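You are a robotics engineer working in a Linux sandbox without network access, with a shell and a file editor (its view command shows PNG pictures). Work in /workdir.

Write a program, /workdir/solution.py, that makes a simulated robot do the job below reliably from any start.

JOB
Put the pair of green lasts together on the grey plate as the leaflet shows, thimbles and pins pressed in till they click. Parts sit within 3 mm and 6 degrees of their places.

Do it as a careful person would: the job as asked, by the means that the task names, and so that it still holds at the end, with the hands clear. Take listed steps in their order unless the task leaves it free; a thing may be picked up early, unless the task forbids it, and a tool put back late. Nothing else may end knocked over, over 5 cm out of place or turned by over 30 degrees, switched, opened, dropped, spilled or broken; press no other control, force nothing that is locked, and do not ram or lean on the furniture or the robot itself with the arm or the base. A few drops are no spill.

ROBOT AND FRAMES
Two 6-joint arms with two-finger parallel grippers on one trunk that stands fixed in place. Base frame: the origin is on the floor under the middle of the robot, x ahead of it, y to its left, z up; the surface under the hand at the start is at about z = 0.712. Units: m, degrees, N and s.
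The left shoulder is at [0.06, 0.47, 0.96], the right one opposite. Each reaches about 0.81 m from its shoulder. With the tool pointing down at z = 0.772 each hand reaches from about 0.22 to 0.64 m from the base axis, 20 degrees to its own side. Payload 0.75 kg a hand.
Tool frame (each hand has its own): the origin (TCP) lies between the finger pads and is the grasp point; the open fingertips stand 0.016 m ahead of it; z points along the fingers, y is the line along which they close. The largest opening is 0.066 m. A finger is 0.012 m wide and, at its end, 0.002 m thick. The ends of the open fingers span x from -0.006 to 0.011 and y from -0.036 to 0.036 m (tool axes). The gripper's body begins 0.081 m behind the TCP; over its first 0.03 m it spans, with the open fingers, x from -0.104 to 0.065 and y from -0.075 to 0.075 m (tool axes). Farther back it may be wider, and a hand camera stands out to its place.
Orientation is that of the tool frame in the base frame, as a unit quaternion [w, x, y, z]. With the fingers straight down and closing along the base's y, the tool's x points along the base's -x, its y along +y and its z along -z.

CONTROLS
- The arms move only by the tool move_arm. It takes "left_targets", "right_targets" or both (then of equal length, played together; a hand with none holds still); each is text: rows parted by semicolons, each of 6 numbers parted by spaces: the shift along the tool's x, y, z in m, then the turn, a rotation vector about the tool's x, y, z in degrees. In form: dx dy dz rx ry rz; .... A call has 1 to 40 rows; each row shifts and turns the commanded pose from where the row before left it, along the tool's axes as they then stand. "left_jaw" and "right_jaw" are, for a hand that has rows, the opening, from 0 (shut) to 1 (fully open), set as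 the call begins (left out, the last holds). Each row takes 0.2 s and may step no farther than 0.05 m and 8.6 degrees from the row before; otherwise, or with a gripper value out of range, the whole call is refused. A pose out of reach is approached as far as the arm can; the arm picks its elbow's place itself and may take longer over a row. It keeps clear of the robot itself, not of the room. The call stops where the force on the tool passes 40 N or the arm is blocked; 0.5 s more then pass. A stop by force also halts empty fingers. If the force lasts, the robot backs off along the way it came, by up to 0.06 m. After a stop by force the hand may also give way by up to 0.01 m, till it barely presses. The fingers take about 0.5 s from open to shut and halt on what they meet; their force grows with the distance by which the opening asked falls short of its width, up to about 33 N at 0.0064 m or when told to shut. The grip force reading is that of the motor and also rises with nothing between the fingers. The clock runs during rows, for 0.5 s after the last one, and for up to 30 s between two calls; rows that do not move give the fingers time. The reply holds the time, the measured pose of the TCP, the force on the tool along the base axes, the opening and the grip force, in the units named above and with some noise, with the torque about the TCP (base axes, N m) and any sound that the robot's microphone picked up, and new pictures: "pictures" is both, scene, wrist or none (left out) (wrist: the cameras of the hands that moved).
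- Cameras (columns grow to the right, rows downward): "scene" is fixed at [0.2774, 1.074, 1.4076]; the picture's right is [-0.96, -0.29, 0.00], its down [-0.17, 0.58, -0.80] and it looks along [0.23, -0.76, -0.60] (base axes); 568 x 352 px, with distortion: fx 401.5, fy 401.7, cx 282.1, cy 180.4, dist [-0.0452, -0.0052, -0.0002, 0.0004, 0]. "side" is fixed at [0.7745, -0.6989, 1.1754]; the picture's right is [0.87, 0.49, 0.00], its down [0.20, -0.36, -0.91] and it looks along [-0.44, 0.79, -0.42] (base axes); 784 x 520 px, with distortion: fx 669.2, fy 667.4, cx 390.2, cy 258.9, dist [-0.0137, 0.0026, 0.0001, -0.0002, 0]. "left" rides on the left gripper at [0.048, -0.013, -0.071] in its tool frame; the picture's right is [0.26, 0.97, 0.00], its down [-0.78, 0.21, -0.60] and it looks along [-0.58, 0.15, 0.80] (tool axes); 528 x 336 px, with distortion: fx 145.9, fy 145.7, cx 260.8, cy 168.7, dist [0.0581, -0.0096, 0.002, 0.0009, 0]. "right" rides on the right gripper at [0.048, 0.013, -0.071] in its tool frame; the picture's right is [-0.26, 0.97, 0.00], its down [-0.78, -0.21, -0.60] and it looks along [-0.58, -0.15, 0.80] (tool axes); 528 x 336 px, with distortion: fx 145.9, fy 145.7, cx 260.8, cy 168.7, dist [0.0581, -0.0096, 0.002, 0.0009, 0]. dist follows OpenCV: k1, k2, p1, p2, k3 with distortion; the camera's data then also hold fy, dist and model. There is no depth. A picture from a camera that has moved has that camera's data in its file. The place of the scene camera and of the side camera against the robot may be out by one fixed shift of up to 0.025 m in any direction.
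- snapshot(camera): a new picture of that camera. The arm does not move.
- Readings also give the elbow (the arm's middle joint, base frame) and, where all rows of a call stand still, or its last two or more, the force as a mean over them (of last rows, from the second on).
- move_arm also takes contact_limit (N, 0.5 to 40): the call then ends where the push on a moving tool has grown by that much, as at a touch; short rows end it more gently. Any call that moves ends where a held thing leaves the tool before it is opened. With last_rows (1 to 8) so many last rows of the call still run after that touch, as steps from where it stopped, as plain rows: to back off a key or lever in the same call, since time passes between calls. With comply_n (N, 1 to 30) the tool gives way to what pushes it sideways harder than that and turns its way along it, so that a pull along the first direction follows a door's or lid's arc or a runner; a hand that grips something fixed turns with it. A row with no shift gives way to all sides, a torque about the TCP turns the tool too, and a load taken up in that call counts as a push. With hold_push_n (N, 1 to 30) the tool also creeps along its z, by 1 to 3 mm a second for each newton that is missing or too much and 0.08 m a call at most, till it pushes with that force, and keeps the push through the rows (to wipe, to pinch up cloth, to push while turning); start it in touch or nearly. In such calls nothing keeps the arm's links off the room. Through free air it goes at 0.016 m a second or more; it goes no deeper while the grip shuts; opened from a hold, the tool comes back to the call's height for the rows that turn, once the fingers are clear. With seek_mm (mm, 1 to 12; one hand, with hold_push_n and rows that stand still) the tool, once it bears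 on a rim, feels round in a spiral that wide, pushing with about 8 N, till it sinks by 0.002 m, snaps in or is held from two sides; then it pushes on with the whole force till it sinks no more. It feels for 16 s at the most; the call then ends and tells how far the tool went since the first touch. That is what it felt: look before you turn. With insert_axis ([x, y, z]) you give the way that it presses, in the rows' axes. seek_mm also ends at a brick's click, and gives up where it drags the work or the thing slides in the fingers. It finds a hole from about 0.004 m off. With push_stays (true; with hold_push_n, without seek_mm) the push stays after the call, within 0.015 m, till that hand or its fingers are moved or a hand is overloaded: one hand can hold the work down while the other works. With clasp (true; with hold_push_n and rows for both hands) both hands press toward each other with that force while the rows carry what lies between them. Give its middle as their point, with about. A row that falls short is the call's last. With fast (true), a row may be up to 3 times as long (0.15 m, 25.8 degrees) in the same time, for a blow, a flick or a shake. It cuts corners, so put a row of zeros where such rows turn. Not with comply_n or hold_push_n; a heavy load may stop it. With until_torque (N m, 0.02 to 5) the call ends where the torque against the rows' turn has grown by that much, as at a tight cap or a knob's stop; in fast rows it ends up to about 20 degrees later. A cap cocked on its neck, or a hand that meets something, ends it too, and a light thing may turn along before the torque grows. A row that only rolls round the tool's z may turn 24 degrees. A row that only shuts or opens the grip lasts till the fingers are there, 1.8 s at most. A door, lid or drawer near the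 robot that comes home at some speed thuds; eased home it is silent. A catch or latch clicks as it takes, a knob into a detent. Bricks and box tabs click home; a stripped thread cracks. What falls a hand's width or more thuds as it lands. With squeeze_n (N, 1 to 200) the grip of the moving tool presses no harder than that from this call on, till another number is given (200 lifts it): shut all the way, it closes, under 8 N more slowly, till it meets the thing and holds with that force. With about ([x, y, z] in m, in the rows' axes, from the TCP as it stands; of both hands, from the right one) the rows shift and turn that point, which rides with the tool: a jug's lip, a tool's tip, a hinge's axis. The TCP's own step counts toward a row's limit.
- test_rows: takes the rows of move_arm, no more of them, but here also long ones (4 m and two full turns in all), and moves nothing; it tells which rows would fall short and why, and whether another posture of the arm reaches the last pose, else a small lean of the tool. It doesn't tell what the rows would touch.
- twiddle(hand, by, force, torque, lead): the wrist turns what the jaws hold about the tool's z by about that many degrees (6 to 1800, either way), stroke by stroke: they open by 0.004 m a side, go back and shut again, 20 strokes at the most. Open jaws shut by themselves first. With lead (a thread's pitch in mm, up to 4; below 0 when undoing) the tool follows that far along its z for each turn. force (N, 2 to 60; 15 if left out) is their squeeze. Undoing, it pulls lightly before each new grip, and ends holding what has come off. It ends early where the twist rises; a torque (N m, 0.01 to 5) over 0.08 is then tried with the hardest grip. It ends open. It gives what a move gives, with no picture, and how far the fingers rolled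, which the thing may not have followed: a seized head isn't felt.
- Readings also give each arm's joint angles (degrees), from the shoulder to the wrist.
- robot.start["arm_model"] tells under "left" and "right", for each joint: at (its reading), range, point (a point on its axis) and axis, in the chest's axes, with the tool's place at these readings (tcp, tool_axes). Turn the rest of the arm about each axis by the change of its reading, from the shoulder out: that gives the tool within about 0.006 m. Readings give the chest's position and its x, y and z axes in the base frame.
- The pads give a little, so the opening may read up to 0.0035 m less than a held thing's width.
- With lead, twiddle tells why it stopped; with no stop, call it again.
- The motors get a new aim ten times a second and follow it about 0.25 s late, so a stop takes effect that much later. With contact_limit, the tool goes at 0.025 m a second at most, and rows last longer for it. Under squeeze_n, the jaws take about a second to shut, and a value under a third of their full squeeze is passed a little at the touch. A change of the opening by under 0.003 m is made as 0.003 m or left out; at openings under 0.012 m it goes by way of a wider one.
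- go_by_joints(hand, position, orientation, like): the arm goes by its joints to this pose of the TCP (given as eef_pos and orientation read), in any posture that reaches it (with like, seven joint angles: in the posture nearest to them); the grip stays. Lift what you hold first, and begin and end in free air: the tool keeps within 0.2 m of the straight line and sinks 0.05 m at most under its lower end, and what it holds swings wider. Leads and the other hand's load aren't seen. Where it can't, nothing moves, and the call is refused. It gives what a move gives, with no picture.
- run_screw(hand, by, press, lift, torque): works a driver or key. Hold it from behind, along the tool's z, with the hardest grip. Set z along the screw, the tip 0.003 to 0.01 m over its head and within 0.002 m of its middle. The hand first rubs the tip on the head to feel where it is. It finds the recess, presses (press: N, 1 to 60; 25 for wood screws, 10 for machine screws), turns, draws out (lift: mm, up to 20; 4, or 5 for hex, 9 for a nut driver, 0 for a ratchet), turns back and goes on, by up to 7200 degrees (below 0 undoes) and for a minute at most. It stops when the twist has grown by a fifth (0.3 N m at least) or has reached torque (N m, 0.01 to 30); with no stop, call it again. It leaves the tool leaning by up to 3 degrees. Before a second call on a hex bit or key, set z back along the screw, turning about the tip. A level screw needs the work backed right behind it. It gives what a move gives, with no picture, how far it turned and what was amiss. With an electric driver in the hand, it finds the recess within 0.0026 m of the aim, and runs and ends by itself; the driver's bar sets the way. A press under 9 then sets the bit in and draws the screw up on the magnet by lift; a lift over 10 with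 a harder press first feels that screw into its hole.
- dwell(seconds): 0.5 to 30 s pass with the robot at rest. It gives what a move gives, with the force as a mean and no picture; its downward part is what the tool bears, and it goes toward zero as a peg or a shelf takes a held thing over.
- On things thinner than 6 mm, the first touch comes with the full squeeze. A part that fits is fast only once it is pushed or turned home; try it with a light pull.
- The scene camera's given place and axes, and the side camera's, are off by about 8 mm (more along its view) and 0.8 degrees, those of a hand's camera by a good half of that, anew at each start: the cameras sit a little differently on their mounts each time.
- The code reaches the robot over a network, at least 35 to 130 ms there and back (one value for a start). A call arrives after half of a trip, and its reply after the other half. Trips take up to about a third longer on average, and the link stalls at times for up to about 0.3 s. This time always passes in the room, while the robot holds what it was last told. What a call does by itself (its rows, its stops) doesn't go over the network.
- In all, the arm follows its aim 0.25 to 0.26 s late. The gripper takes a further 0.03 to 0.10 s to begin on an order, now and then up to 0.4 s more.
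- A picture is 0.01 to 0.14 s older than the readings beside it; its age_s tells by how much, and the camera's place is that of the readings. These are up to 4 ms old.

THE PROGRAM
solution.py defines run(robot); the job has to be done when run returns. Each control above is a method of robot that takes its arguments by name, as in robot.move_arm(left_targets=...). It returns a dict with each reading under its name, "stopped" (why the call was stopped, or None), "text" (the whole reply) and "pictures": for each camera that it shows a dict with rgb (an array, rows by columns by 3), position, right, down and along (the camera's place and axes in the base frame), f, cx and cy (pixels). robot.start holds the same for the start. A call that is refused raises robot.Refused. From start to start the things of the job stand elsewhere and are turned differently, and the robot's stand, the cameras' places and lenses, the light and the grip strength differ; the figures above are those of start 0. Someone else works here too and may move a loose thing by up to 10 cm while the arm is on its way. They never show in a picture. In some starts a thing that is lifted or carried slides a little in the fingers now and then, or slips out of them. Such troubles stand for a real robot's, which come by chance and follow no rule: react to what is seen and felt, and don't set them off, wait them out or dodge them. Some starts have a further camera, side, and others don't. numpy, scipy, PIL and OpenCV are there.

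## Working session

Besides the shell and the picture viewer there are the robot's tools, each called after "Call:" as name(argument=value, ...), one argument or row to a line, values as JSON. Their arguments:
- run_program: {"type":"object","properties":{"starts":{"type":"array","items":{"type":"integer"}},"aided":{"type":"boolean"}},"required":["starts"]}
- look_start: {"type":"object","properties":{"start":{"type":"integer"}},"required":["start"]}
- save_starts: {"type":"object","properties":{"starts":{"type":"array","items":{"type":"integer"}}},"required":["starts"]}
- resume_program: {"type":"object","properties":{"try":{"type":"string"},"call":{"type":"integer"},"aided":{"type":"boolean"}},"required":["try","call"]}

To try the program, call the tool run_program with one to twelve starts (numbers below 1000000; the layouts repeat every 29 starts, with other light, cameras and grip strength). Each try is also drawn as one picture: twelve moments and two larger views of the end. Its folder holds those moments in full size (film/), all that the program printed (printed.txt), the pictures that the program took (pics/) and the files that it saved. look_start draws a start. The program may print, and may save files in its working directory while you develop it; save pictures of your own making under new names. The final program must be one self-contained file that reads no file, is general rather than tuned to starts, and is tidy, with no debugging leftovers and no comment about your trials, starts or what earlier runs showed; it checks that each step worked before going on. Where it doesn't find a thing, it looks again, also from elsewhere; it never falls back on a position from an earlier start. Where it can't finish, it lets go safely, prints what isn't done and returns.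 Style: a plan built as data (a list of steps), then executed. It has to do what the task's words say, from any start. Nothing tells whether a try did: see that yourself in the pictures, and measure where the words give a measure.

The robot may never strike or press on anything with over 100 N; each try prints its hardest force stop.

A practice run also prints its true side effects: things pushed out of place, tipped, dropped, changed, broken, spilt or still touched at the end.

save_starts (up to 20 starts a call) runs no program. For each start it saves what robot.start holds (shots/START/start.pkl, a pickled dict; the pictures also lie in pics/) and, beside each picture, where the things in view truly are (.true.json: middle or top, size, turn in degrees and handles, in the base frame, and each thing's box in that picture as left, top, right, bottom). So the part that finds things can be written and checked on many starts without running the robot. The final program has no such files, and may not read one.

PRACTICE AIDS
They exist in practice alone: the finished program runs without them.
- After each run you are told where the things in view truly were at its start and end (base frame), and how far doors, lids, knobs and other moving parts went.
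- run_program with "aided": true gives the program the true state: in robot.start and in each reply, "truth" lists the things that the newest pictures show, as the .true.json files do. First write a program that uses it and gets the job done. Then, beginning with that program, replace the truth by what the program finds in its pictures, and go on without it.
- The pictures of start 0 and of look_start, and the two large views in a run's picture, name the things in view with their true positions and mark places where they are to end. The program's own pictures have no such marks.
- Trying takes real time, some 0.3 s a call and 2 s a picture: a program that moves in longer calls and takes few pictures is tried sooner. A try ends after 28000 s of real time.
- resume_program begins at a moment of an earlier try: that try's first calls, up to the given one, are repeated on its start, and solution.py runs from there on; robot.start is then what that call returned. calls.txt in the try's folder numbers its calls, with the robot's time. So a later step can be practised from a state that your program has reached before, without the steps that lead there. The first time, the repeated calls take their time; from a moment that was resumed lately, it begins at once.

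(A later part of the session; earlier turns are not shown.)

Call:
resume_program(
  try="020_start77",
  call=672,
  aided=true,
)

```text
start 77: the program ran to its end; ended at 1306 s after 83 calls; force stops 0; side effects: none; picture: runs/021_start77/film.png
truly, at the start (base frame, m): heel plate middle [0.372, 0.283, 0.718], turned -16.0 degrees; left last body middle [0.259, 0.213, 0.743], turned 180.0 degrees; left instep block middle [0.266, 0.294, 0.727], turned 4.0 degrees; heel plate middle [0.213, -0.294, 0.718], turned -66.0 degrees; right last body middle [0.323, -0.075, 0.744], turned -2.0 degrees; right instep block middle [0.212, -0.161, 0.727], turned 17.0 degrees; pair tie middle [0.271, 0.381, 0.734], turned 1.0 degrees; steel thimble middle [0.349, -0.323, 0.719], turned 113.0 degrees; brass pin middle [0.282, -0.225, 0.745], turned -90.0 degrees; steel thimble middle [0.378, -0.27, 0.719], turned -158.0 degrees; brass pin middle [0.326, -0.225, 0.745], turned -90.0 degrees; right shoe last middle [0.536, 0.231, 0.749], turned 3.0 degrees; tie rest middle [0.271, 0.381, 0.723], turned 1.0 degrees; right shoe last middle [0.257, 0.453, 0.748], turned -2.0 degrees; leaflet middle [0.568, 0.575, 0.845], turned -62.0 degrees; right lasted sandal middle [0.257, 0.451, 0.747], turned -2.0 degrees
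truly, at the end (base frame, m): heel plate middle [0.254, 0.112, 0.728], turned 1.0 degrees; left last body middle [0.305, 0.111, 0.756], turned 1.0 degrees; left instep block middle [0.314, 0.113, 0.771], turned 1.0 degrees; heel plate middle [0.253, 0.026, 0.728], turned 0.0 degrees; right last body middle [0.303, 0.026, 0.756], turned -1.0 degrees; right instep block middle [0.313, 0.024, 0.771], turned -3.0 degrees; pair tie middle [0.271, 0.381, 0.734], turned 1.0 degrees; steel thimble middle [0.263, 0.026, 0.774], turned -9.0 degrees; brass pin middle [0.282, -0.225, 0.745], turned -90.0 degrees; steel thimble middle [0.264, 0.111, 0.774], turned -57.0 degrees; brass pin middle [0.326, -0.225, 0.745], turned -90.0 degrees; heel strap middle [0.206, 0.454, 0.765], turned to 0.0 degrees (shut 0.0, open 150.0); right shoe last middle [0.257, 0.453, 0.748], turned -2.0 degrees; tie rest middle [0.271, 0.381, 0.723], turned 1.0 degrees; right lasted sandal middle [0.257, 0.451, 0.747], turned -2.0 degrees; heel strap middle [0.206, 0.535, 0.765], turned to 0.0 degrees (shut 0.0, open 150.0)
truly, parts that move: heel strap turns from 0 (shut) to 150 (open) degrees: 0 at the start, 0 to 0 on the way, 0 at the end; heel strap turns from 0 (shut) to 150 (open) degrees: 0 at the start, 0 to 0 on the way, 0 at the end; heel strap turns from 0 (shut) to 150 (open) degrees: 0 at the start, 0 to 0 on the way, 0 at the end
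```

Call:
resume_program(
  try="020_start86",
  call=505,
  aided=true,
)

```text
start 86: the program ran to its end; ended at 1088 s after 59 calls; force stops 0; side effects: none; picture: runs/022_start86/film.png
truly, at the start (base frame, m): heel plate middle [0.598, 0.285, 0.718], turned -134.0 degrees; left last body middle [0.543, 0.179, 0.743], turned 180.0 degrees; left instep block middle [0.373, 0.252, 0.727], turned 80.0 degrees; heel plate middle [0.6, -0.349, 0.718], turned 44.0 degrees; right last body middle [0.523, -0.127, 0.743], turned -3.0 degrees; right instep block middle [0.437, -0.204, 0.727], turned 173.0 degrees; pair tie middle [0.503, 0.3, 0.734], turned 30.0 degrees; steel thimble middle [0.458, -0.36, 0.719], turned -113.0 degrees; brass pin middle [0.468, -0.281, 0.745], turned -86.0 degrees; steel thimble middle [0.537, -0.35, 0.719], turned -174.0 degrees; brass pin middle [0.512, -0.278, 0.745], turned -86.0 degrees; pairing plate middle [0.504, 0.02, 0.727], turned -90.0 degrees; pin rack middle [0.49, -0.28, 0.723], turned -86.0 degrees; tie rest middle [0.503, 0.3, 0.723], turned 30.0 degrees; heel strap middle [0.406, 0.404, 0.765], turned to 0.0 degrees (shut 0.0, open 150.0); right shoe last middle [0.457, 0.403, 0.748], turned -2.0 degrees
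truly, at the end (base frame, m): left last body middle [0.504, 0.061, 0.755], turned 0.0 degrees; left instep block middle [0.514, 0.062, 0.771], turned -1.0 degrees; heel plate middle [0.454, -0.023, 0.728], turned 0.0 degrees; right last body middle [0.505, -0.022, 0.756], turned 0.0 degrees; right instep block middle [0.515, -0.023, 0.771], turned 0.0 degrees; pair tie middle [0.503, 0.3, 0.734], turned 30.0 degrees; steel thimble middle [0.464, -0.023, 0.774], turned -146.0 degrees; brass pin middle [0.468, -0.281, 0.745], turned -86.0 degrees; steel thimble middle [0.464, 0.062, 0.774], turned -128.0 degrees; brass pin middle [0.512, -0.278, 0.745], turned -86.0 degrees; heel strap middle [0.406, 0.404, 0.765], turned to 0.0 degrees (shut 0.0, open 150.0); heel strap middle [0.406, 0.485, 0.765], turned to 0.0 degrees (shut 0.0, open 150.0); right shoe last middle [0.457, 0.403, 0.748], turned -2.0 degrees; left shoe last middle [0.457, 0.484, 0.748], turned 0.0 degrees; right lasted sandal middle [0.457, 0.401, 0.747], turned -2.0 degrees; heel strap middle [0.399, 0.59, 0.765], turned to 0.0 degrees (shut 0.0, open 150.0)
truly, parts that move: heel strap turns from 0 (shut) to 150 (open) degrees: 0 at the start, 0 to 0 on the way, 0 at the end; heel strap turns from 0 (shut) to 150 (open) degrees: 0 at the start, 0 to 0 on the way, 0 at the end; heel strap turns from 0 (shut) to 150 (open) degrees: 0 at the start, 0 to 0 on the way, 0 at the end; heel strap turns from 0 (shut) to 150 (open) degrees: 0 at the start, 0 to 0 on the way, 0 at the end
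```

Call:
resume_program(
  try="020_start84",
  call=515,
  aided=true,
)

```text
start 84: the program ran to its end; ended at 1251 s after 99 calls; force stops 0; side effects: none; picture: runs/023_start84/film.png
truly, at the start (base frame, m): heel plate middle [0.603, 0.13, 0.718], turned 95.0 degrees; left last body middle [0.48, 0.066, 0.744], turned 5.0 degrees; left instep block middle [0.509, 0.153, 0.727], turned 15.0 degrees; heel plate middle [0.372, -0.157, 0.718], turned 46.0 degrees; right last body middle [0.48, -0.267, 0.744], turned -14.0 degrees; right instep block middle [0.568, -0.506, 0.727], turned -176.0 degrees; pair tie middle [0.529, 0.223, 0.734], turned -9.0 degrees; steel thimble middle [0.603, -0.251, 0.719], turned -131.0 degrees; brass pin middle [0.468, -0.361, 0.745], turned -98.0 degrees; steel thimble middle [0.497, -0.449, 0.719], turned -87.0 degrees; brass pin middle [0.511, -0.367, 0.745], turned -98.0 degrees; pin rack middle [0.489, -0.364, 0.723], turned -98.0 degrees; pairing plate middle [0.504, -0.08, 0.727], turned -90.0 degrees; heel strap middle [0.406, 0.304, 0.765], turned to 0.0 degrees (shut 0.0, open 150.0); tie rest middle [0.529, 0.223, 0.723], turned -9.0 degrees; right shoe last middle [0.457, 0.303, 0.748], turned -2.0 degrees
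truly, at the end (base frame, m): heel plate middle [0.453, -0.037, 0.728], turned -1.0 degrees; left last body middle [0.504, -0.04, 0.756], turned -2.0 degrees; left instep block middle [0.47, 0.09, 0.727], turned -2.0 degrees; heel plate middle [0.454, -0.122, 0.728], turned -1.0 degrees; right last body middle [0.505, -0.121, 0.756], turned -1.0 degrees; right instep block middle [0.568, -0.506, 0.727], turned -176.0 degrees; pair tie middle [0.529, 0.223, 0.734], turned -9.0 degrees; steel thimble middle [0.463, -0.038, 0.774], turned -148.0 degrees; brass pin middle [0.468, -0.361, 0.745], turned -98.0 degrees; steel thimble middle [0.465, -0.122, 0.774], turned -139.0 degrees; brass pin middle [0.511, -0.367, 0.745], turned -98.0 degrees; heel strap middle [0.406, 0.385, 0.765], turned to 0.0 degrees (shut 0.0, open 150.0); heel strap middle [0.406, 0.304, 0.765], turned to 0.0 degrees (shut 0.0, open 150.0); heel strap middle [0.399, 0.49, 0.765], turned to 0.0 degrees (shut 0.0, open 150.0); left shoe last middle [0.457, 0.384, 0.748], turned 0.0 degrees; right shoe last middle [0.457, 0.303, 0.748], turned -2.0 degrees
truly, parts that move: heel strap turns from 0 (shut) to 150 (open) degrees: 0 at the start, 0 to 0 on the way, 0 at the end; heel strap turns from 0 (shut) to 150 (open) degrees: 0 at the start, 0 to 0 on the way, 0 at the end; heel strap turns from 0 (shut) to 150 (open) degrees: 0 at the start, 0 to 0 on the way, 0 at the end; heel strap turns from 0 (shut) to 150 (open) degrees: 0 at the start, 0 to 0 on the way, 0 at the end
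To fit the left block: there is no way to move the left block
To fit the left block: there is no way to move the left block
To fit the left block: there is no way to move the left block
To fit the left block: there is no way to move the left block
To fit the left block: there is no way to move the left block
To fit the left block: there is no way to move the left block
To fit the left block: there is no way to move the left block
To fit the left block: there is no way to move the left block
Not done: fit the left block
Not done: fit the right block
```

Call:
resume_program(
  try="020_start78",
  call=275,
  aided=true,
)

```text
start 78: the program ran to its end; ended at 689 s after 52 calls; force stops 0; side effects: none; picture: runs/024_start78/film.png
truly, at the start (base frame, m): heel plate middle [0.363, 0.25, 0.718], turned -24.0 degrees; left last body middle [0.452, 0.163, 0.744], turned 2.0 degrees; left instep block middle [0.468, 0.25, 0.727], turned -172.0 degrees; heel plate middle [0.398, -0.366, 0.718], turned 73.0 degrees; right last body middle [0.439, -0.123, 0.744], turned 4.0 degrees; right instep block middle [0.447, -0.203, 0.727], turned -7.0 degrees; pair tie middle [0.466, 0.322, 0.734], turned 7.0 degrees; steel thimble middle [0.323, -0.127, 0.719], turned -150.0 degrees; brass pin middle [0.437, -0.269, 0.745], turned -92.0 degrees; steel thimble middle [0.553, -0.107, 0.719], turned 80.0 degrees; brass pin middle [0.48, -0.271, 0.745], turned -92.0 degrees; pairing plate middle [0.454, 0.02, 0.727], turned -90.0 degrees; pin rack middle [0.459, -0.27, 0.723], turned -92.0 degrees; heel strap middle [0.356, 0.404, 0.765], turned to 0.0 degrees (shut 0.0, open 150.0); tie rest middle [0.466, 0.322, 0.723], turned 7.0 degrees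; right shoe last middle [0.407, 0.403, 0.748], turned -2.0 degrees
truly, at the end (base frame, m): heel plate middle [0.404, -0.023, 0.728], turned 1.0 degrees; left last body middle [0.452, 0.163, 0.744], turned 2.0 degrees; left instep block middle [0.468, 0.25, 0.727], turned -172.0 degrees; heel plate middle [0.403, 0.064, 0.728], turned -2.0 degrees; right last body middle [0.439, -0.123, 0.744], turned 4.0 degrees; right instep block middle [0.447, -0.203, 0.727], turned -7.0 degrees; pair tie middle [0.466, 0.322, 0.734], turned 7.0 degrees; steel thimble middle [0.323, -0.127, 0.719], turned -150.0 degrees; brass pin middle [0.437, -0.269, 0.745], turned -92.0 degrees; steel thimble middle [0.553, -0.107, 0.719], turned 80.0 degrees; brass pin middle [0.48, -0.271, 0.745], turned -92.0 degrees; heel strap middle [0.356, 0.404, 0.765], turned to 0.0 degrees (shut 0.0, open 150.0); heel strap middle [0.356, 0.485, 0.765], turned to 0.0 degrees (shut 0.0, open 150.0); right shoe last middle [0.407, 0.403, 0.748], turned -2.0 degrees; right lasted sandal middle [0.407, 0.401, 0.747], turned -2.0 degrees; left shoe last middle [0.407, 0.484, 0.748], turned 0.0 degrees
truly, parts that move: heel strap turns from 0 (shut) to 150 (open) degrees: 0 at the start, 0 to 0 on the way, 0 at the end; heel strap turns from 0 (shut) to 150 (open) degrees: 0 at the start, 0 to 0 on the way, 0 at the end; heel strap turns from 0 (shut) to 150 (open) degrees: 0 at the start, 0 to 0 on the way, 0 at the end
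```

Call:
resume_program(
  try="020_start76",
  call=309,
  aided=true,
)

```text
start 76: the program ran to its end; ended at 1013 s after 124 calls; force stops 8, the hardest at 50 N; side effects: none; picture: runs/025_start76/film.png
truly, at the start (base frame, m): heel plate middle [0.51, 0.161, 0.718], turned 27.0 degrees; left last body middle [0.465, 0.08, 0.744], turned -1.0 degrees; left instep block middle [0.423, 0.161, 0.727], turned 5.0 degrees; heel plate middle [0.546, -0.319, 0.718], turned 34.0 degrees; right last body middle [0.475, -0.225, 0.744], turned 2.0 degrees; right instep block middle [0.424, -0.31, 0.727], turned 22.0 degrees; pair tie middle [0.488, 0.224, 0.734], turned 4.0 degrees; steel thimble middle [0.341, -0.358, 0.719], turned -91.0 degrees; brass pin middle [0.432, -0.375, 0.745], turned -90.0 degrees; steel thimble middle [0.573, -0.448, 0.719], turned 180.0 degrees; brass pin middle [0.476, -0.375, 0.745], turned -90.0 degrees; pairing plate middle [0.454, -0.08, 0.727], turned -90.0 degrees; heel strap middle [0.356, 0.304, 0.765], turned to 0.0 degrees (shut 0.0, open 150.0); tie rest middle [0.488, 0.224, 0.723], turned 4.0 degrees; right shoe last middle [0.407, 0.303, 0.748], turned -2.0 degrees; right lasted sandal middle [0.407, 0.301, 0.747], turned -2.0 degrees
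truly, at the end (base frame, m): heel plate middle [0.403, -0.037, 0.728], turned 0.0 degrees; left last body middle [0.454, -0.037, 0.756], turned 0.0 degrees; left instep block middle [0.423, 0.161, 0.727], turned 5.0 degrees; heel plate middle [0.404, -0.123, 0.728], turned -1.0 degrees; right last body middle [0.455, -0.122, 0.756], turned 0.0 degrees; right instep block middle [0.424, -0.31, 0.727], turned 22.0 degrees; pair tie middle [0.488, 0.224, 0.734], turned 4.0 degrees; steel thimble middle [0.341, -0.358, 0.719], turned -91.0 degrees; brass pin middle [0.432, -0.375, 0.745], turned -90.0 degrees; steel thimble middle [0.573, -0.448, 0.719], turned 180.0 degrees; brass pin middle [0.476, -0.375, 0.745], turned -90.0 degrees; heel strap middle [0.358, 0.385, 0.765], turned to 0.0 degrees (shut 0.0, open 150.0); heel strap middle [0.366, 0.3, 0.765], turned to 0.0 degrees (shut 0.0, open 150.0); heel strap middle [0.349, 0.491, 0.765], turned to 0.0 degrees (shut 0.0, open 150.0); left shoe last middle [0.41, 0.384, 0.748], turned 0.0 degrees; right shoe last middle [0.416, 0.299, 0.748], turned -2.0 degrees
truly, parts that move: heel strap turns from 0 (shut) to 150 (open) degrees: 0 at the start, 0 to 0 on the way, 0 at the end; heel strap turns from 0 (shut) to 150 (open) degrees: 0 at the start, 0 to 0 on the way, 0 at the end; heel strap turns from 0 (shut) to 150 (open) degrees: 0 at the start, 0 to 0 on the way, 0 at the end; heel strap turns from 0 (shut) to 150 (open) degrees: 0 at the start, 0 to 0 on the way, 0 at the end; heel strap turns from 0 (shut) to 150 (open) degrees: -0 at the start, -0 to -0 on the way, -0 at the end; heel strap turns from 0 (shut) to 150 (open) degrees: -0 at the start, -0 to -0 on the way, -0 at the end; heel strap turns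 from 0 (shut) to 150 (open) degrees: 0 at the start, 0 to 0 on the way, 0 at the end; heel strap turns from 0 (shut) to 150 (open) degrees: 0 at the start, 0 to 0 on the way, 0 at the end
To fit the left thimble: the left thimble is not where it was
To fit the left thimble: the left arm was stopped: stopped in row 3 (left hand): the force on the tool passed its limit at 48 N (the readings are from after the stop); the commanded pose is now the measured one
To fit the left thimble: the left arm was stopped: stopped in row 3 (left hand): the force on the tool passed its limit at 47 N (the readings are from after the stop); the commanded pose is now the measured one
To fit the left thimble: the left arm was stopped: stopped in row 3 (left hand): the force on the tool passed its limit at 48 N (the readings are from after the stop); the commanded pose is now the measured one
To fit the left thimble: the left arm was stopped: stopped in row 3 (left hand): the force on the tool passed its limit at 48 N (the readings are from after the stop); the commanded pose is now the measured one
To fit the left thimble: the left arm was stopped: stopped in row 3 (left hand): the force on the tool passed its limit at 49 N (the readings are from after the stop); the commanded pose is now the measured one
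To fit the left thimble: the left arm was stopped: stopped in row 3 (left hand): the force on the tool passed its limit at 47 N (the readings are from after the stop); the commanded pose is now the measured one
To fit the left thimble: the left arm was stopped: stopped in row 3 (left hand): the force on the tool passed its limit at 49 N (the readings are from after the stop); the commanded pose is now the measured one
To fit the left thimble: the left arm was stopped: stopped in row 3 (left hand): the force on the tool passed its limit at 50 N (the readings are from after the stop); the commanded pose is now the measured one
Not done: fit the left thimble
```

Call:
resume_program(
  try="020_start83",
  call=354,
  aided=true,
)

```text
start 83: the program ran to its end; ended at 841 s after 91 calls; force stops 0; side effects: none; picture: runs/026_start83/film.png
truly, at the start (base frame, m): heel plate middle [0.549, 0.303, 0.718], turned -92.0 degrees; left last body middle [0.488, 0.224, 0.744], turned -9.0 degrees; left instep block middle [0.346, 0.298, 0.727], turned 63.0 degrees; heel plate middle [0.336, -0.174, 0.718], turned 48.0 degrees; right last body middle [0.448, -0.076, 0.744], turned 7.0 degrees; right instep block middle [0.555, -0.302, 0.727], turned -2.0 degrees; pair tie middle [0.539, 0.36, 0.734], turned 3.0 degrees; steel thimble middle [0.328, -0.038, 0.719], turned -113.0 degrees; brass pin middle [0.454, -0.217, 0.745], turned -75.0 degrees; steel thimble middle [0.555, -0.113, 0.719], turned 146.0 degrees; brass pin middle [0.497, -0.206, 0.745], turned -75.0 degrees; pin rack middle [0.475, -0.211, 0.723], turned -75.0 degrees; pairing plate middle [0.454, 0.07, 0.727], turned -90.0 degrees; heel strap middle [0.356, 0.454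, 0.765], turned to 0.0 degrees (shut 0.0, open 150.0); right shoe last middle [0.407, 0.453, 0.748], turned -2.0 degrees; tie rest middle [0.539, 0.36, 0.723], turned 3.0 degrees
truly, at the end (base frame, m): heel plate middle [0.404, 0.111, 0.729], turned 1.0 degrees; left last body middle [0.455, 0.111, 0.757], turned 0.0 degrees; left instep block middle [0.346, 0.298, 0.727], turned 63.0 degrees; heel plate middle [0.404, 0.026, 0.728], turned 0.0 degrees; right last body middle [0.455, 0.028, 0.756], turned 0.0 degrees; right instep block middle [0.555, -0.302, 0.727], turned -2.0 degrees; pair tie middle [0.539, 0.36, 0.734], turned 3.0 degrees; steel thimble middle [0.415, 0.113, 0.775], turned -164.0 degrees; brass pin middle [0.454, -0.217, 0.745], turned -75.0 degrees; steel thimble middle [0.415, 0.027, 0.775], turned 168.0 degrees; brass pin middle [0.497, -0.206, 0.745], turned -75.0 degrees; heel strap middle [0.356, 0.454, 0.765], turned to 0.0 degrees (shut 0.0, open 150.0); right shoe last middle [0.407, 0.453, 0.748], turned -2.0 degrees; heel strap middle [0.356, 0.535, 0.765], turned to 0.0 degrees (shut 0.0, open 150.0); right lasted sandal middle [0.407, 0.451, 0.747], turned -2.0 degrees; left shoe last middle [0.407, 0.534, 0.748], turned 0.0 degrees
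truly, parts that move: heel strap turns from 0 (shut) to 150 (open) degrees: 0 at the start, 0 to 0 on the way, 0 at the end; heel strap turns from 0 (shut) to 150 (open) degrees: 0 at the start, 0 to 0 on the way, 0 at the end; heel strap turns from 0 (shut) to 150 (open) degrees: 0 at the start, 0 to 0 on the way, 0 at the end; heel strap turns from 0 (shut) to 150 (open) degrees: 0 at the start, 0 to 0 on the way, 0 at the end
```

```bash
cd /workdir && cat src/30_vision.py src/35_belief.py src/40_arm.py
```

```text
# ---------------------------------------------------------------- fitting meshes to pictures

class View:
    """A picture with the pose of its camera and a mask of the pixels that show the scene.

    Its `screens` are triangles that may hide what is looked for. Its `greenery` are those of green things,
    against which other green things have no outline.
    """

    def __init__(self, picture, camera, balance=1.0):
        self.rgb = (picture["rgb"] * balance).astype(np.float32)
        self.camera = camera
        self.focus = np.array([picture["f"], picture.get("fy", picture["f"])])
        self.centre = np.array([picture["cx"], picture["cy"]])
        self.bend = picture.get("dist", [0] * 5)[:4]
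        self.free = np.zeros(self.rgb.shape[:2], np.uint8)
        self.free[3:-3, 3:-3] = 1
        self.slopes, self.screens, self.greenery = {}, [], []

    def pixels(self, points):
        local = (points - self.camera[:3, 3]) @ self.camera[:3, :3]
        xy = np.clip(local[..., :2] / np.maximum(local[..., 2:], 1e-3), -3, 3)
        x, y = xy[..., 0], xy[..., 1]
        r = np.minimum(x * x + y * y, 5)
        k1, k2, p1, p2 = self.bend
        k = 1 + r * (k1 + k2 * r)
        bent = np.stack([x * k + 2 * p1 * x * y + p2 * (r + 2 * x * x), y * k + 2 * p2 * x * y + p1 * (r + 2 * y * y)], -1)
        return bent * self.focus + self.centre

    def sample(self, image, pixels, how=cv2.INTER_LINEAR):
        """Values of an image of this view's size at a two-dimensional array of pixels."""
        return cv2.remap(image, pixels.astype(np.float32), None, how)

    def shows(self, points):
        return self.sample(self.free, self.pixels(points)[None], cv2.INTER_NEAREST)[0] > 0

    def without(self, shapes):
        """A copy in which the given sets of points are masked out."""
        view = copy.copy(self)
        view.free, view.slopes = self.free.copy(), {}
        for points in shapes:
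            if carry(inverse(self.camera), points)[:, 2].min() > 0.01:
                cv2.fillConvexPoly(view.free, cv2.convexHull(self.pixels(points).round().astype(np.int32)), 0)
        return view

    def slope(self, cue, blur):
        if (cue, blur) not in self.slopes:
            self.slopes[cue, blur] = squashed_slope(self.rgb, cue, blur, 0.12) * self.free[..., None]
        return self.slopes[cue, blur]


def squashed_slope(rgb, cue, blur, faint):
    """Gradient of a cue, squashed so that all edges beyond a faint one count much alike."""
    smooth = cv2.GaussianBlur(rgb, (0, 0), blur)
    light = smooth.mean(2) + 25
    value = smooth @ CUE_COLOURS[cue] / light if cue > 1 else -np.log(light)
    slope = np.dstack([cv2.Sobel(value, -1, 1, 0), cv2.Sobel(value, -1, 0, 1)]) * (blur * 0.3)
    return slope / np.sqrt((slope ** 2).sum(2, keepdims=True) + faint ** 2)


def hidden(view, points, triangles):
    """Which points lie behind one of the triangles."""
    points, triangles = carry(inverse(view.camera), points), carry(inverse(view.camera), triangles)
    triangles = triangles[(triangles[..., 2] > 0.004).all(1)]
    p, t = points[:, :2] / points[:, 2:], triangles[..., :2] / triangles[..., 2:]
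    low, high = t.min(1), t.max(1)
    i, j = np.nonzero((p[:, :1] >= low[:, 0]) & (p[:, :1] <= high[:, 0]) & (p[:, 1:] >= low[:, 1]) & (p[:, 1:] <= high[:, 1]))
    d = t[j] - p[i, None]
    share = d[:, [1, 2, 0], 0] * d[:, [2, 0, 1], 1] - d[:, [1, 2, 0], 1] * d[:, [2, 0, 1], 0]
    share /= share.sum(1, keepdims=True) + 1e-18
    nearness = (share / triangles[j, :, 2]).sum(1)
    out = np.zeros(len(points), bool)
    out[i[(share >= 0).all(1) & (nearness * (points[i, 2] - 1.2 * MM) > 1)]] = True
    return out


class Outline:
    """Points along the visible edges of a mesh, with their outward directions in the picture."""

    def __init__(self, view, mesh, frame):
        eye = view.camera[:3, 3]
        facing = (mesh.normals * unit(carry(inverse(frame), eye) - mesh.middles)).sum(1) > np.where(mesh.solid, 0, 0.2)
        edges = mesh.edges[facing[mesh.edges[:, 2]] != facing[mesh.edges[:, 3]]]
        corners = carry(frame, mesh.points)
        ends = view.pixels(corners[edges[:, :2]])
        run = np.r_[0, np.cumsum(np.minimum(np.linalg.norm(ends[:, 1] - ends[:, 0], axis=1), 500) / 2.2)]
        at = np.arange(0.5, max(run[-1], 0.6))
        edge = np.clip(np.searchsorted(run, at) - 1, 0, len(edges) - 1)
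        share, edges = ((at - run[edge]) / (np.diff(run)[edge] + 1e-9))[:, None], edges[edge]
        a, b = corners[edges[:, 0]], corners[edges[:, 1]]
        points = a + (b - a) * share
        inward = carry(frame, mesh.middles[np.where(facing[edges[:, 2]], edges[:, 2], edges[:, 3])]) - points
        out = unit(np.cross(points - eye, b - a))
        out *= -np.sign((out * inward).sum(1, keepdims=True))
        seen = view.shows(points) & ((points - eye) @ view.camera[:3, 2] > 0.015)
        screens = np.concatenate([corners[mesh.triangles], *view.screens])
        seen[seen] = ~hidden(view, (points + out * 0.4 * MM)[seen], screens)
        green = seen & (edges[:, 4] == list(CUES).index("green"))
        if view.greenery and green.any():
            seen[green] = ~hidden(view, eye + 10 * (points + out * MM - eye)[green], np.concatenate(view.greenery))
        self.edges, self.share, self.points, self.cues = edges[seen], share[seen], points[seen], edges[seen, 4]
        self.pixels = view.pixels(self.points)
        self.flow = (view.pixels(self.points[:, None] + 1e-5 * np.eye(3)) - self.pixels[:, None]) / 1e-5
        along = np.einsum("nij,ni->nj", self.flow, (b - a)[seen])
        across = unit(along[:, ::-1] * [1, -1])
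        self.across = across * np.sign(np.einsum("nij,ni,nj->n", self.flow, out[seen], across))[:, None]
        arms = self.points - frame[:3, 3]
        self.flow = np.concatenate([self.flow, np.cross(arms[..., None], self.flow, axis=1)], 1)
        self.rates = np.einsum("nij,nj->ni", self.flow, self.across)

    def peaks(self, view, reach):
        """Offsets and strengths of the colour steps within `reach` pixels across each point."""
        offsets = np.arange(-reach - 1.5, reach + 1.51, 0.5)
        lines = self.pixels[:, None] + offsets[:, None] * self.across[:, None]
        along = (self.across[:, ::-1] * [1, -1])[:, None]
        s = sum(view.sample(view.rgb, lines + k * along, cv2.INTER_CUBIC) for k in (-0.9, 0, 0.9)) / 3
        step = (s[:, :-6] + 2 * s[:, 1:-5] + s[:, 2:-4] - s[:, 4:-2] - 2 * s[:, 5:-1] - s[:, 6:]) / 4
        e = np.where(self.cues[:, None] == 0, np.sqrt((step ** 2).mean(2)), (step * CUE_COLOURS[self.cues][:, None]).sum(2))
        before, here, after = e[:, :-2], e[:, 1:-1], e[:, 2:]
        contrast = here / (s[:, 4:-4].mean(2) + 25) * view.sample(view.free, lines[:, 4:-4], cv2.INTER_NEAREST)
        peak = (here >= before) & (here > after) & (contrast > 0.02)
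        place = offsets[4:-4] + 0.25 * (before - after) / np.where(peak, before - 2 * here + after, -1) * peak
        contrast = contrast * peak
        return place, contrast ** 2 / (contrast ** 2 + 0.07 ** 2) * np.sqrt(contrast / (contrast.max(1, keepdims=True) + 1e-9))


def match(place, strength, expected, blur):
    """For each outline point the offset of its likely edge, and the trust in it."""
    weight = strength * np.exp(-0.5 * ((place - expected[:, None]) / blur) ** 2)
    total = weight.sum(1)
    return (weight * place).sum(1) / (total + 1e-9), total / (total + 0.15)


NORMAL_DRAWS = np.random.default_rng(0).standard_normal((1500, 6))


def rough_steps(view, line, doubt, count):
    """The few distinct steps within `doubt` that lay an outline best on the picture's edges."""
    pick = np.unique(np.linspace(0, len(line.cues) - 1, 160).astype(int))
    flow, cues = line.flow[pick], line.cues[pick]
    draws = NORMAL_DRAWS @ np.linalg.cholesky(doubt + 1e-14 * np.eye(6)).T
    moves = np.tensordot(draws, flow, (1, 1))
    blur = float(np.clip(np.round(moves.std(0).mean() / 3), 1, 3))
    score = -0.004 * (NORMAL_DRAWS ** 2).sum(1)
    for cue in np.unique(cues):
        k = cues == cue
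        agree = -(view.sample(view.slope(cue, blur), line.pixels[pick][k] + moves[:, k]) * line.across[pick][k]).sum(2)
        score += (agree if cue else np.abs(agree)).mean(1) * np.sqrt(k.mean())
    steps = []
    for _ in range(count):
        best = score.argmax()
        steps.append(draws[best])
        score[np.linalg.norm(moves - moves[best], axis=2).mean(1) < 1.5 * blur + 1] = -9
    return steps


class Fit:
    """A mesh laid on a picture: its pose, the doubt left in it, and the share of its edges that were found."""

    def __init__(self, view, mesh, guess, doubt, step=np.zeros(6), blurs=(2.5, 1.7, 1.2, 0.9, 0.7)):
        prior = np.linalg.inv(doubt)
        self.frame, self.doubt, self.count = guess, doubt, 0
        self.quality = self.weakest = self.worth = self.surprise = 0.0
        for blur in blurs:
            self.line = line = Outline(view, mesh, nudged(guess, step))
            if len(line.cues) < 12:
                return
            place, strength = line.peaks(view, np.ceil(2.5 * blur + 1))
            change = np.zeros(6)
            for _ in range(4):
                offset, trust = match(place, strength, line.rates @ change, blur)
                weighted = line.rates.T * trust * 0.4 / blur ** 2
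                self.knowledge = weighted @ line.rates
                change = np.linalg.solve(self.knowledge + prior, weighted @ offset - prior @ step)
            step = step + change
        self.trust = trust
        self.frame, self.doubt = nudged(guess, step), np.linalg.inv(self.knowledge + prior)
        self.quality, self.count, self.surprise = trust.mean(), len(trust), step @ prior @ step
        counts = np.bincount(line.cues)
        shares = np.bincount(line.cues, trust) / np.maximum(counts, 1)
        self.weakest = shares[counts >= min(12, counts.max())].min()
        self.worth = np.average(shares, weights=np.sqrt(counts)) * self.count / (self.count + 10) - 0.003 * self.surprise

    @property
    def sound(self):
        return self.worth > 0.42 and self.surprise < 30


def best_fit(view, mesh, guess, doubt, hints=()):
    """The best of the fits from a guess, from hints and from the rough matches around the guess."""
    fits = [Fit(view, mesh, guess, doubt, step_to(guess, start)) for start in (guess, *hints)]
    line = Outline(view, mesh, guess)
    if len(line.cues) >= 12:
        wobble = np.sqrt(((line.rates @ doubt) * line.rates).sum(1).mean())
        steps = rough_steps(view, line, doubt, int(np.clip(wobble, 1, 7))) if wobble > 1.2 else []
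        fits += [Fit(view, mesh, guess, doubt, step) for step in steps]
    return max(fits, key=lambda fit: fit.worth)


# ---------------------------------------------------------------- finding things anywhere on the bench

def plan_view(mesh, rest):
    """Points, outward directions and cues of a mesh's outline as seen from straight above."""
    blank = {"rgb": np.zeros((420, 420, 3)), "f": 1500, "cx": 210, "cy": 210}
    line = Outline(View(blank, pose(UP, about("x", 180))), mesh, rest)
    pick = np.unique(np.linspace(0, len(line.cues) - 1, 110).astype(int))
    return line.points[pick], (line.across[pick] * [1, -1]) @ [1, 1j], line.cues[pick]


class Chart:
    """The edges of several pictures, laid out on level planes over a stretch of the bench."""

    def __init__(self, views, low, high, cell):
        self.views, self.low, self.cell, self.layers = views, np.array(low), cell, {}
        self.grid = np.stack(np.meshgrid(*[np.arange(a, b, cell) for a, b in zip(low, high)], indexing="ij"), -1)

    def layer(self, cue, level):
        """Edge directions as complex numbers; their angles are doubled where the cue has no sense."""
        if (cue, level) not in self.layers:
            points = np.dstack([self.grid, np.full(self.grid.shape[:2], TABLE + level)]).astype(np.float32)
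            total, weights = 0, 0
            for view in self.views:
                pixels, ray = view.pixels(points), points - view.camera[:3, 3]
                weight = cv2.erode(view.sample(view.free, pixels, cv2.INTER_NEAREST), np.ones((5, 5))) * -unit(ray)[..., 2] ** 3
                slope = squashed_slope(view.sample(view.rgb, pixels), cue, 1.0, 0.04).view(np.complex64)[..., 0]
                slope = 1j * slope.conj()
                total, weights = total + weight * (slope if cue else slope ** 2), weights + weight
            self.layers[cue, level] = (total / np.maximum(weights, 0.15)).astype(np.complex64)
        return self.layers[cue, level]

    def candidates(self, mesh, rest, count, apart=22 * MM):
        """The poses at which the outline of a resting mesh best agrees with the edges, with few edges around it."""
        points, outward, cues = plan_view(mesh, rest)
        spots = points[:, :2] @ [1, 1j] / self.cell
        border = int(np.abs(spots).max()) + 2
        keys = [(cue, round(z / (3 * self.cell)) * 3 * self.cell) for cue, z in zip(cues, points[:, 2])]
        layers = {key: np.pad(self.layer(*key), border) for key in set(keys)}
        weights = np.bincount(cues)[cues] ** -0.5
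        yaws = np.linspace(0, 360, int(2.5 * border), endpoint=False)
        rows, columns = self.grid.shape[:2]
        best, best_yaw = np.full((rows, columns), -9.0), np.zeros((rows, columns))
        for yaw in yaws:
            spin, score = np.exp(1j * yaw * DEG), np.zeros((rows, columns), np.complex64)
            for spot, out, key, weight in zip(spots * spin, outward * spin, keys, weights / weights.sum()):
                i, j = border + round(spot.real), border + round(spot.imag)
                score += layers[key][i:i + rows, j:j + columns] * np.complex64(weight * (-out if key[0] else out ** 2).conjugate())
            best_yaw[score.real > best] = yaw
            best = np.maximum(best, score.real)
        ring = np.abs(np.hypot(*np.mgrid[-border - 10:border + 11, -border - 10:border + 11]) - border - 5) < 4
        best -= 0.5 * cv2.filter2D(np.abs(self.layer(0, 0.0)), -1, ring / ring.sum())
        found = []
        for _ in range(count):
            i, j = np.unravel_index(best.argmax(), best.shape)
            found.append((float(best[i, j]), flat(*self.grid[i, j], best_yaw[i, j]) @ rest))
            best[np.linalg.norm(self.grid - self.grid[i, j], axis=2) < apart] = -9
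        return found


# ---------------------------------------------------------------- what is believed, and how firmly

class Belief:
    """The joint doubt of all estimates, kept as in an extended Kalman filter."""

    def __init__(self):
        self.estimates, self.doubt = [], np.zeros((0, 0))

    def rates(self, terms):
        """One matrix from pairs of an estimate and its effect on what is observed."""
        out = np.zeros((6, len(self.doubt)))
        for estimate, effect in terms:
            out[:, estimate.slot] += effect
        return out

    def learn(self, rates, before, step, after):
        """Takes in an observation that moved by `step` while its doubt shrank from `before` to `after`."""
        gain = self.doubt @ rates.T @ np.linalg.inv(before)
        self.doubt = self.doubt - gain @ (before - after) @ gain.T
        self.doubt = (self.doubt + self.doubt.T) / 2
        for estimate in self.estimates:
            change = gain[estimate.slot] @ step
            estimate.value = nudged(estimate.value, change) if estimate.value.ndim == 2 else estimate.value + change


class Estimate:
    """Six uncertain numbers: a pose, or one number for each joint."""

    def __init__(self, belief, value, doubt):
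        self.belief, self.slot = belief, slice(len(belief.doubt), len(belief.doubt) + 6)
        belief.estimates.append(self)
        belief.doubt = np.pad(belief.doubt, (0, 6))
        self.reset(value, doubt)

    def reset(self, value, doubt):
        self.value = value
        self.loosen(doubt, 0)

    def loosen(self, doubt, keep=1.0):
        """Adds fresh doubt, keeping only a share of the old."""
        self.belief.doubt[self.slot] *= keep
        self.belief.doubt[:, self.slot] *= keep
        self.belief.doubt[self.slot, self.slot] += doubt

    def observe(self, frame, noise):
        """Takes in that the pose is about the given one."""
        rates = self.belief.rates([(self, np.eye(6))])
        self.belief.learn(rates, self.doubt + noise, step_to(self.value, frame), np.zeros((6, 6)))

    def recast(self, value, terms):
        """Takes a new value whose error is a sum of effects of the present estimates."""
        change = np.eye(len(self.belief.doubt))
        change[self.slot] = self.belief.rates(terms)
        self.belief.doubt, self.value = change @ self.belief.doubt @ change.T, value

    @property
    def doubt(self):
        return self.belief.doubt[self.slot, self.slot]


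# ---------------------------------------------------------------- arm geometry

JOINT_LOW = np.array([-175, -104, 2, -175, -105, -175])
JOINT_HIGH = np.array([175, 70, 178, 175, 126, 175])
LINKS = np.array([[0, 0, 0], [0.0595, 0, 0.3], [0, 0, 0.2], [0, 0, 0.1], [0, 0, 0], [0, 0, 0.1998]])
LINK_MASSES = np.array([0, 0.8, 0.32, 0.42, 0.1, 0.85])
LINK_CENTRES = np.array([[0, 0, 0], [0.02, 0, 0.23], [0, 0, 0.1], [0, 0, 0.05], [0, 0, 0.045], [-0.012, 0, 0.1]])
FINGERTIP = np.array([4.1, 0, 16.45]) * MM


def shoulder(side):
    return np.array([0.06, 0.47 * SIGN[side], 0.96])


def chain(side, joints):
    """Tool pose, its Jacobian per degree, and the joints' gravity torques."""
    rotation, place = np.eye(3), shoulder(side)
    axes, pivots, centres = np.zeros((3, 6, 3))
    for k, axis in enumerate("zyyzyz"):
        rotation = rotation @ about(axis, joints[k])
        axes[k], pivots[k], centres[k] = rotation[:, "xyz".index(axis)], place, place + rotation @ LINK_CENTRES[k]
        place = place + rotation @ LINKS[k]
    masses = np.cumsum(LINK_MASSES[::-1])[::-1, None]
    moments = np.cumsum((LINK_MASSES[:, None] * centres)[::-1], 0)[::-1] - masses * pivots
    torques = 9.81 * (axes[:, 1] * moments[:, 0] - axes[:, 0] * moments[:, 1])
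    return pose(place, rotation), np.c_[np.cross(axes, place - pivots), axes].T * DEG, torques


def joints_for(side, tool, margin=2.0):
    """The elbow-up joint angles for a tool pose, or None if it is out of reach."""
    wrist = tool[:3, 3] - tool[:3, 2] * LINKS[5, 2] - shoulder(side)
    upper, fore, kink = np.linalg.norm(LINKS[1]), 0.3, np.arctan2(LINKS[1, 0], LINKS[1, 2])
    cosine = (wrist @ wrist - upper ** 2 - fore ** 2) / (2 * upper * fore)
    if abs(cosine) > np.cos((12 + margin) * DEG):
        return None
    bend = np.arccos(cosine)
    lift = np.arctan2(np.hypot(*wrist[:2]), wrist[2]) - np.arctan2(fore * np.sin(bend), upper + fore * cosine) - kink
    hand = (about("z", heading(wrist)) @ about("y", (lift + bend + kink) / DEG)).T @ tool[:3, :3]
    joints = np.array([heading(wrist), lift / DEG, (bend + kink) / DEG, heading(hand[:, 2]),
                       np.arccos(np.clip(hand[2, 2], -1, 1)) / DEG, heading(hand[2] * [-1, 1, 1])])
    if (joints < JOINT_LOW + margin).any() or (joints > JOINT_HIGH - margin).any() or joints[4] < 16 + margin:
        return None
    return joints


MISS_WEIGHTS = np.r_[1, 1, 0.6, [0.03] * 3]
SAFE_LOW, SAFE_HIGH = np.array([-173, -102, 24, -173, 15, -173]), JOINT_HIGH - 1


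def levers(side, angles, point):
    """How each joint moves a point given in the tool's frame, weighted as a miss is."""
    tool, jacobian, _ = chain(side, angles)
    return lever(tool[:3, :3] @ point) @ jacobian * MISS_WEIGHTS[:, None]


def resolve(side, angles, miss, point, still=()):
    """The change of the joints that best makes up a miss, without the `still` ones and within their limits."""
    effect, damping = levers(side, angles, point), np.full(6, 0.15 * MM)
    damping[list(still)] = 1
    for _ in range(3):
        change = np.linalg.solve(effect.T @ effect + np.diag(damping ** 2), effect.T @ (miss * MISS_WEIGHTS))
        damping[np.where(change > 0, angles + change > SAFE_HIGH, angles + change < SAFE_LOW)] = 1
    return change


def line(side, angles, tool, stride):
    """Joint angles along a straight line to a pose; at the end of a joint's range the tool's turn gives way."""
    start, end = (frame @ pose(FINGERTIP) for frame in (chain(side, angles)[0], tool))
    whole, path = step_to(start, end), []
    for share in np.linspace(0, 1, int(np.linalg.norm(whole * [1, 1, 1, 0.1, 0.1, 0.1]) / stride) + 2)[1:]:
        for _ in range(4):
            miss = step_to(chain(side, angles)[0] @ pose(FINGERTIP), nudged(start, whole * share))
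            change = resolve(side, angles, miss, FINGERTIP)
            angles = angles + change / max(np.abs(change).max() / 4, 1)
        path.append(angles)
    return path


def read_joints(reply, side):
    """Joint angles in one sense for both arms, sharpened by the finer reading of the tool's pose."""
    joints = np.delete(reply[side + "_joint angles"], 2) * np.where([1, 0, 0, 1, 0, 1], -SIGN[side], 1)
    tool, jacobian, _ = chain(side, joints)
    weights = 1 / np.r_[[0.1 * MM] * 3, [0.04 * DEG] * 3]
    misfit = step_to(tool, read_tool(reply, side)) * weights
    return joints + np.linalg.lstsq(np.r_[jacobian * weights[:, None], np.eye(6) / 0.03], np.r_[misfit, np.zeros(6)], rcond=None)[0]


def read_tool(reply, side):
    w, *vector = reply[side + "_orientation"]
    return pose(reply[side + "_eef_pos"], turn(unit(np.array(vector)) * 2 * np.arctan2(np.linalg.norm(vector), w)))


def read_camera(picture):
    left, _, right = np.linalg.svd(np.array([picture["right"], picture["down"], picture["along"]]).T)
    return pose(picture["position"], left @ right)
```

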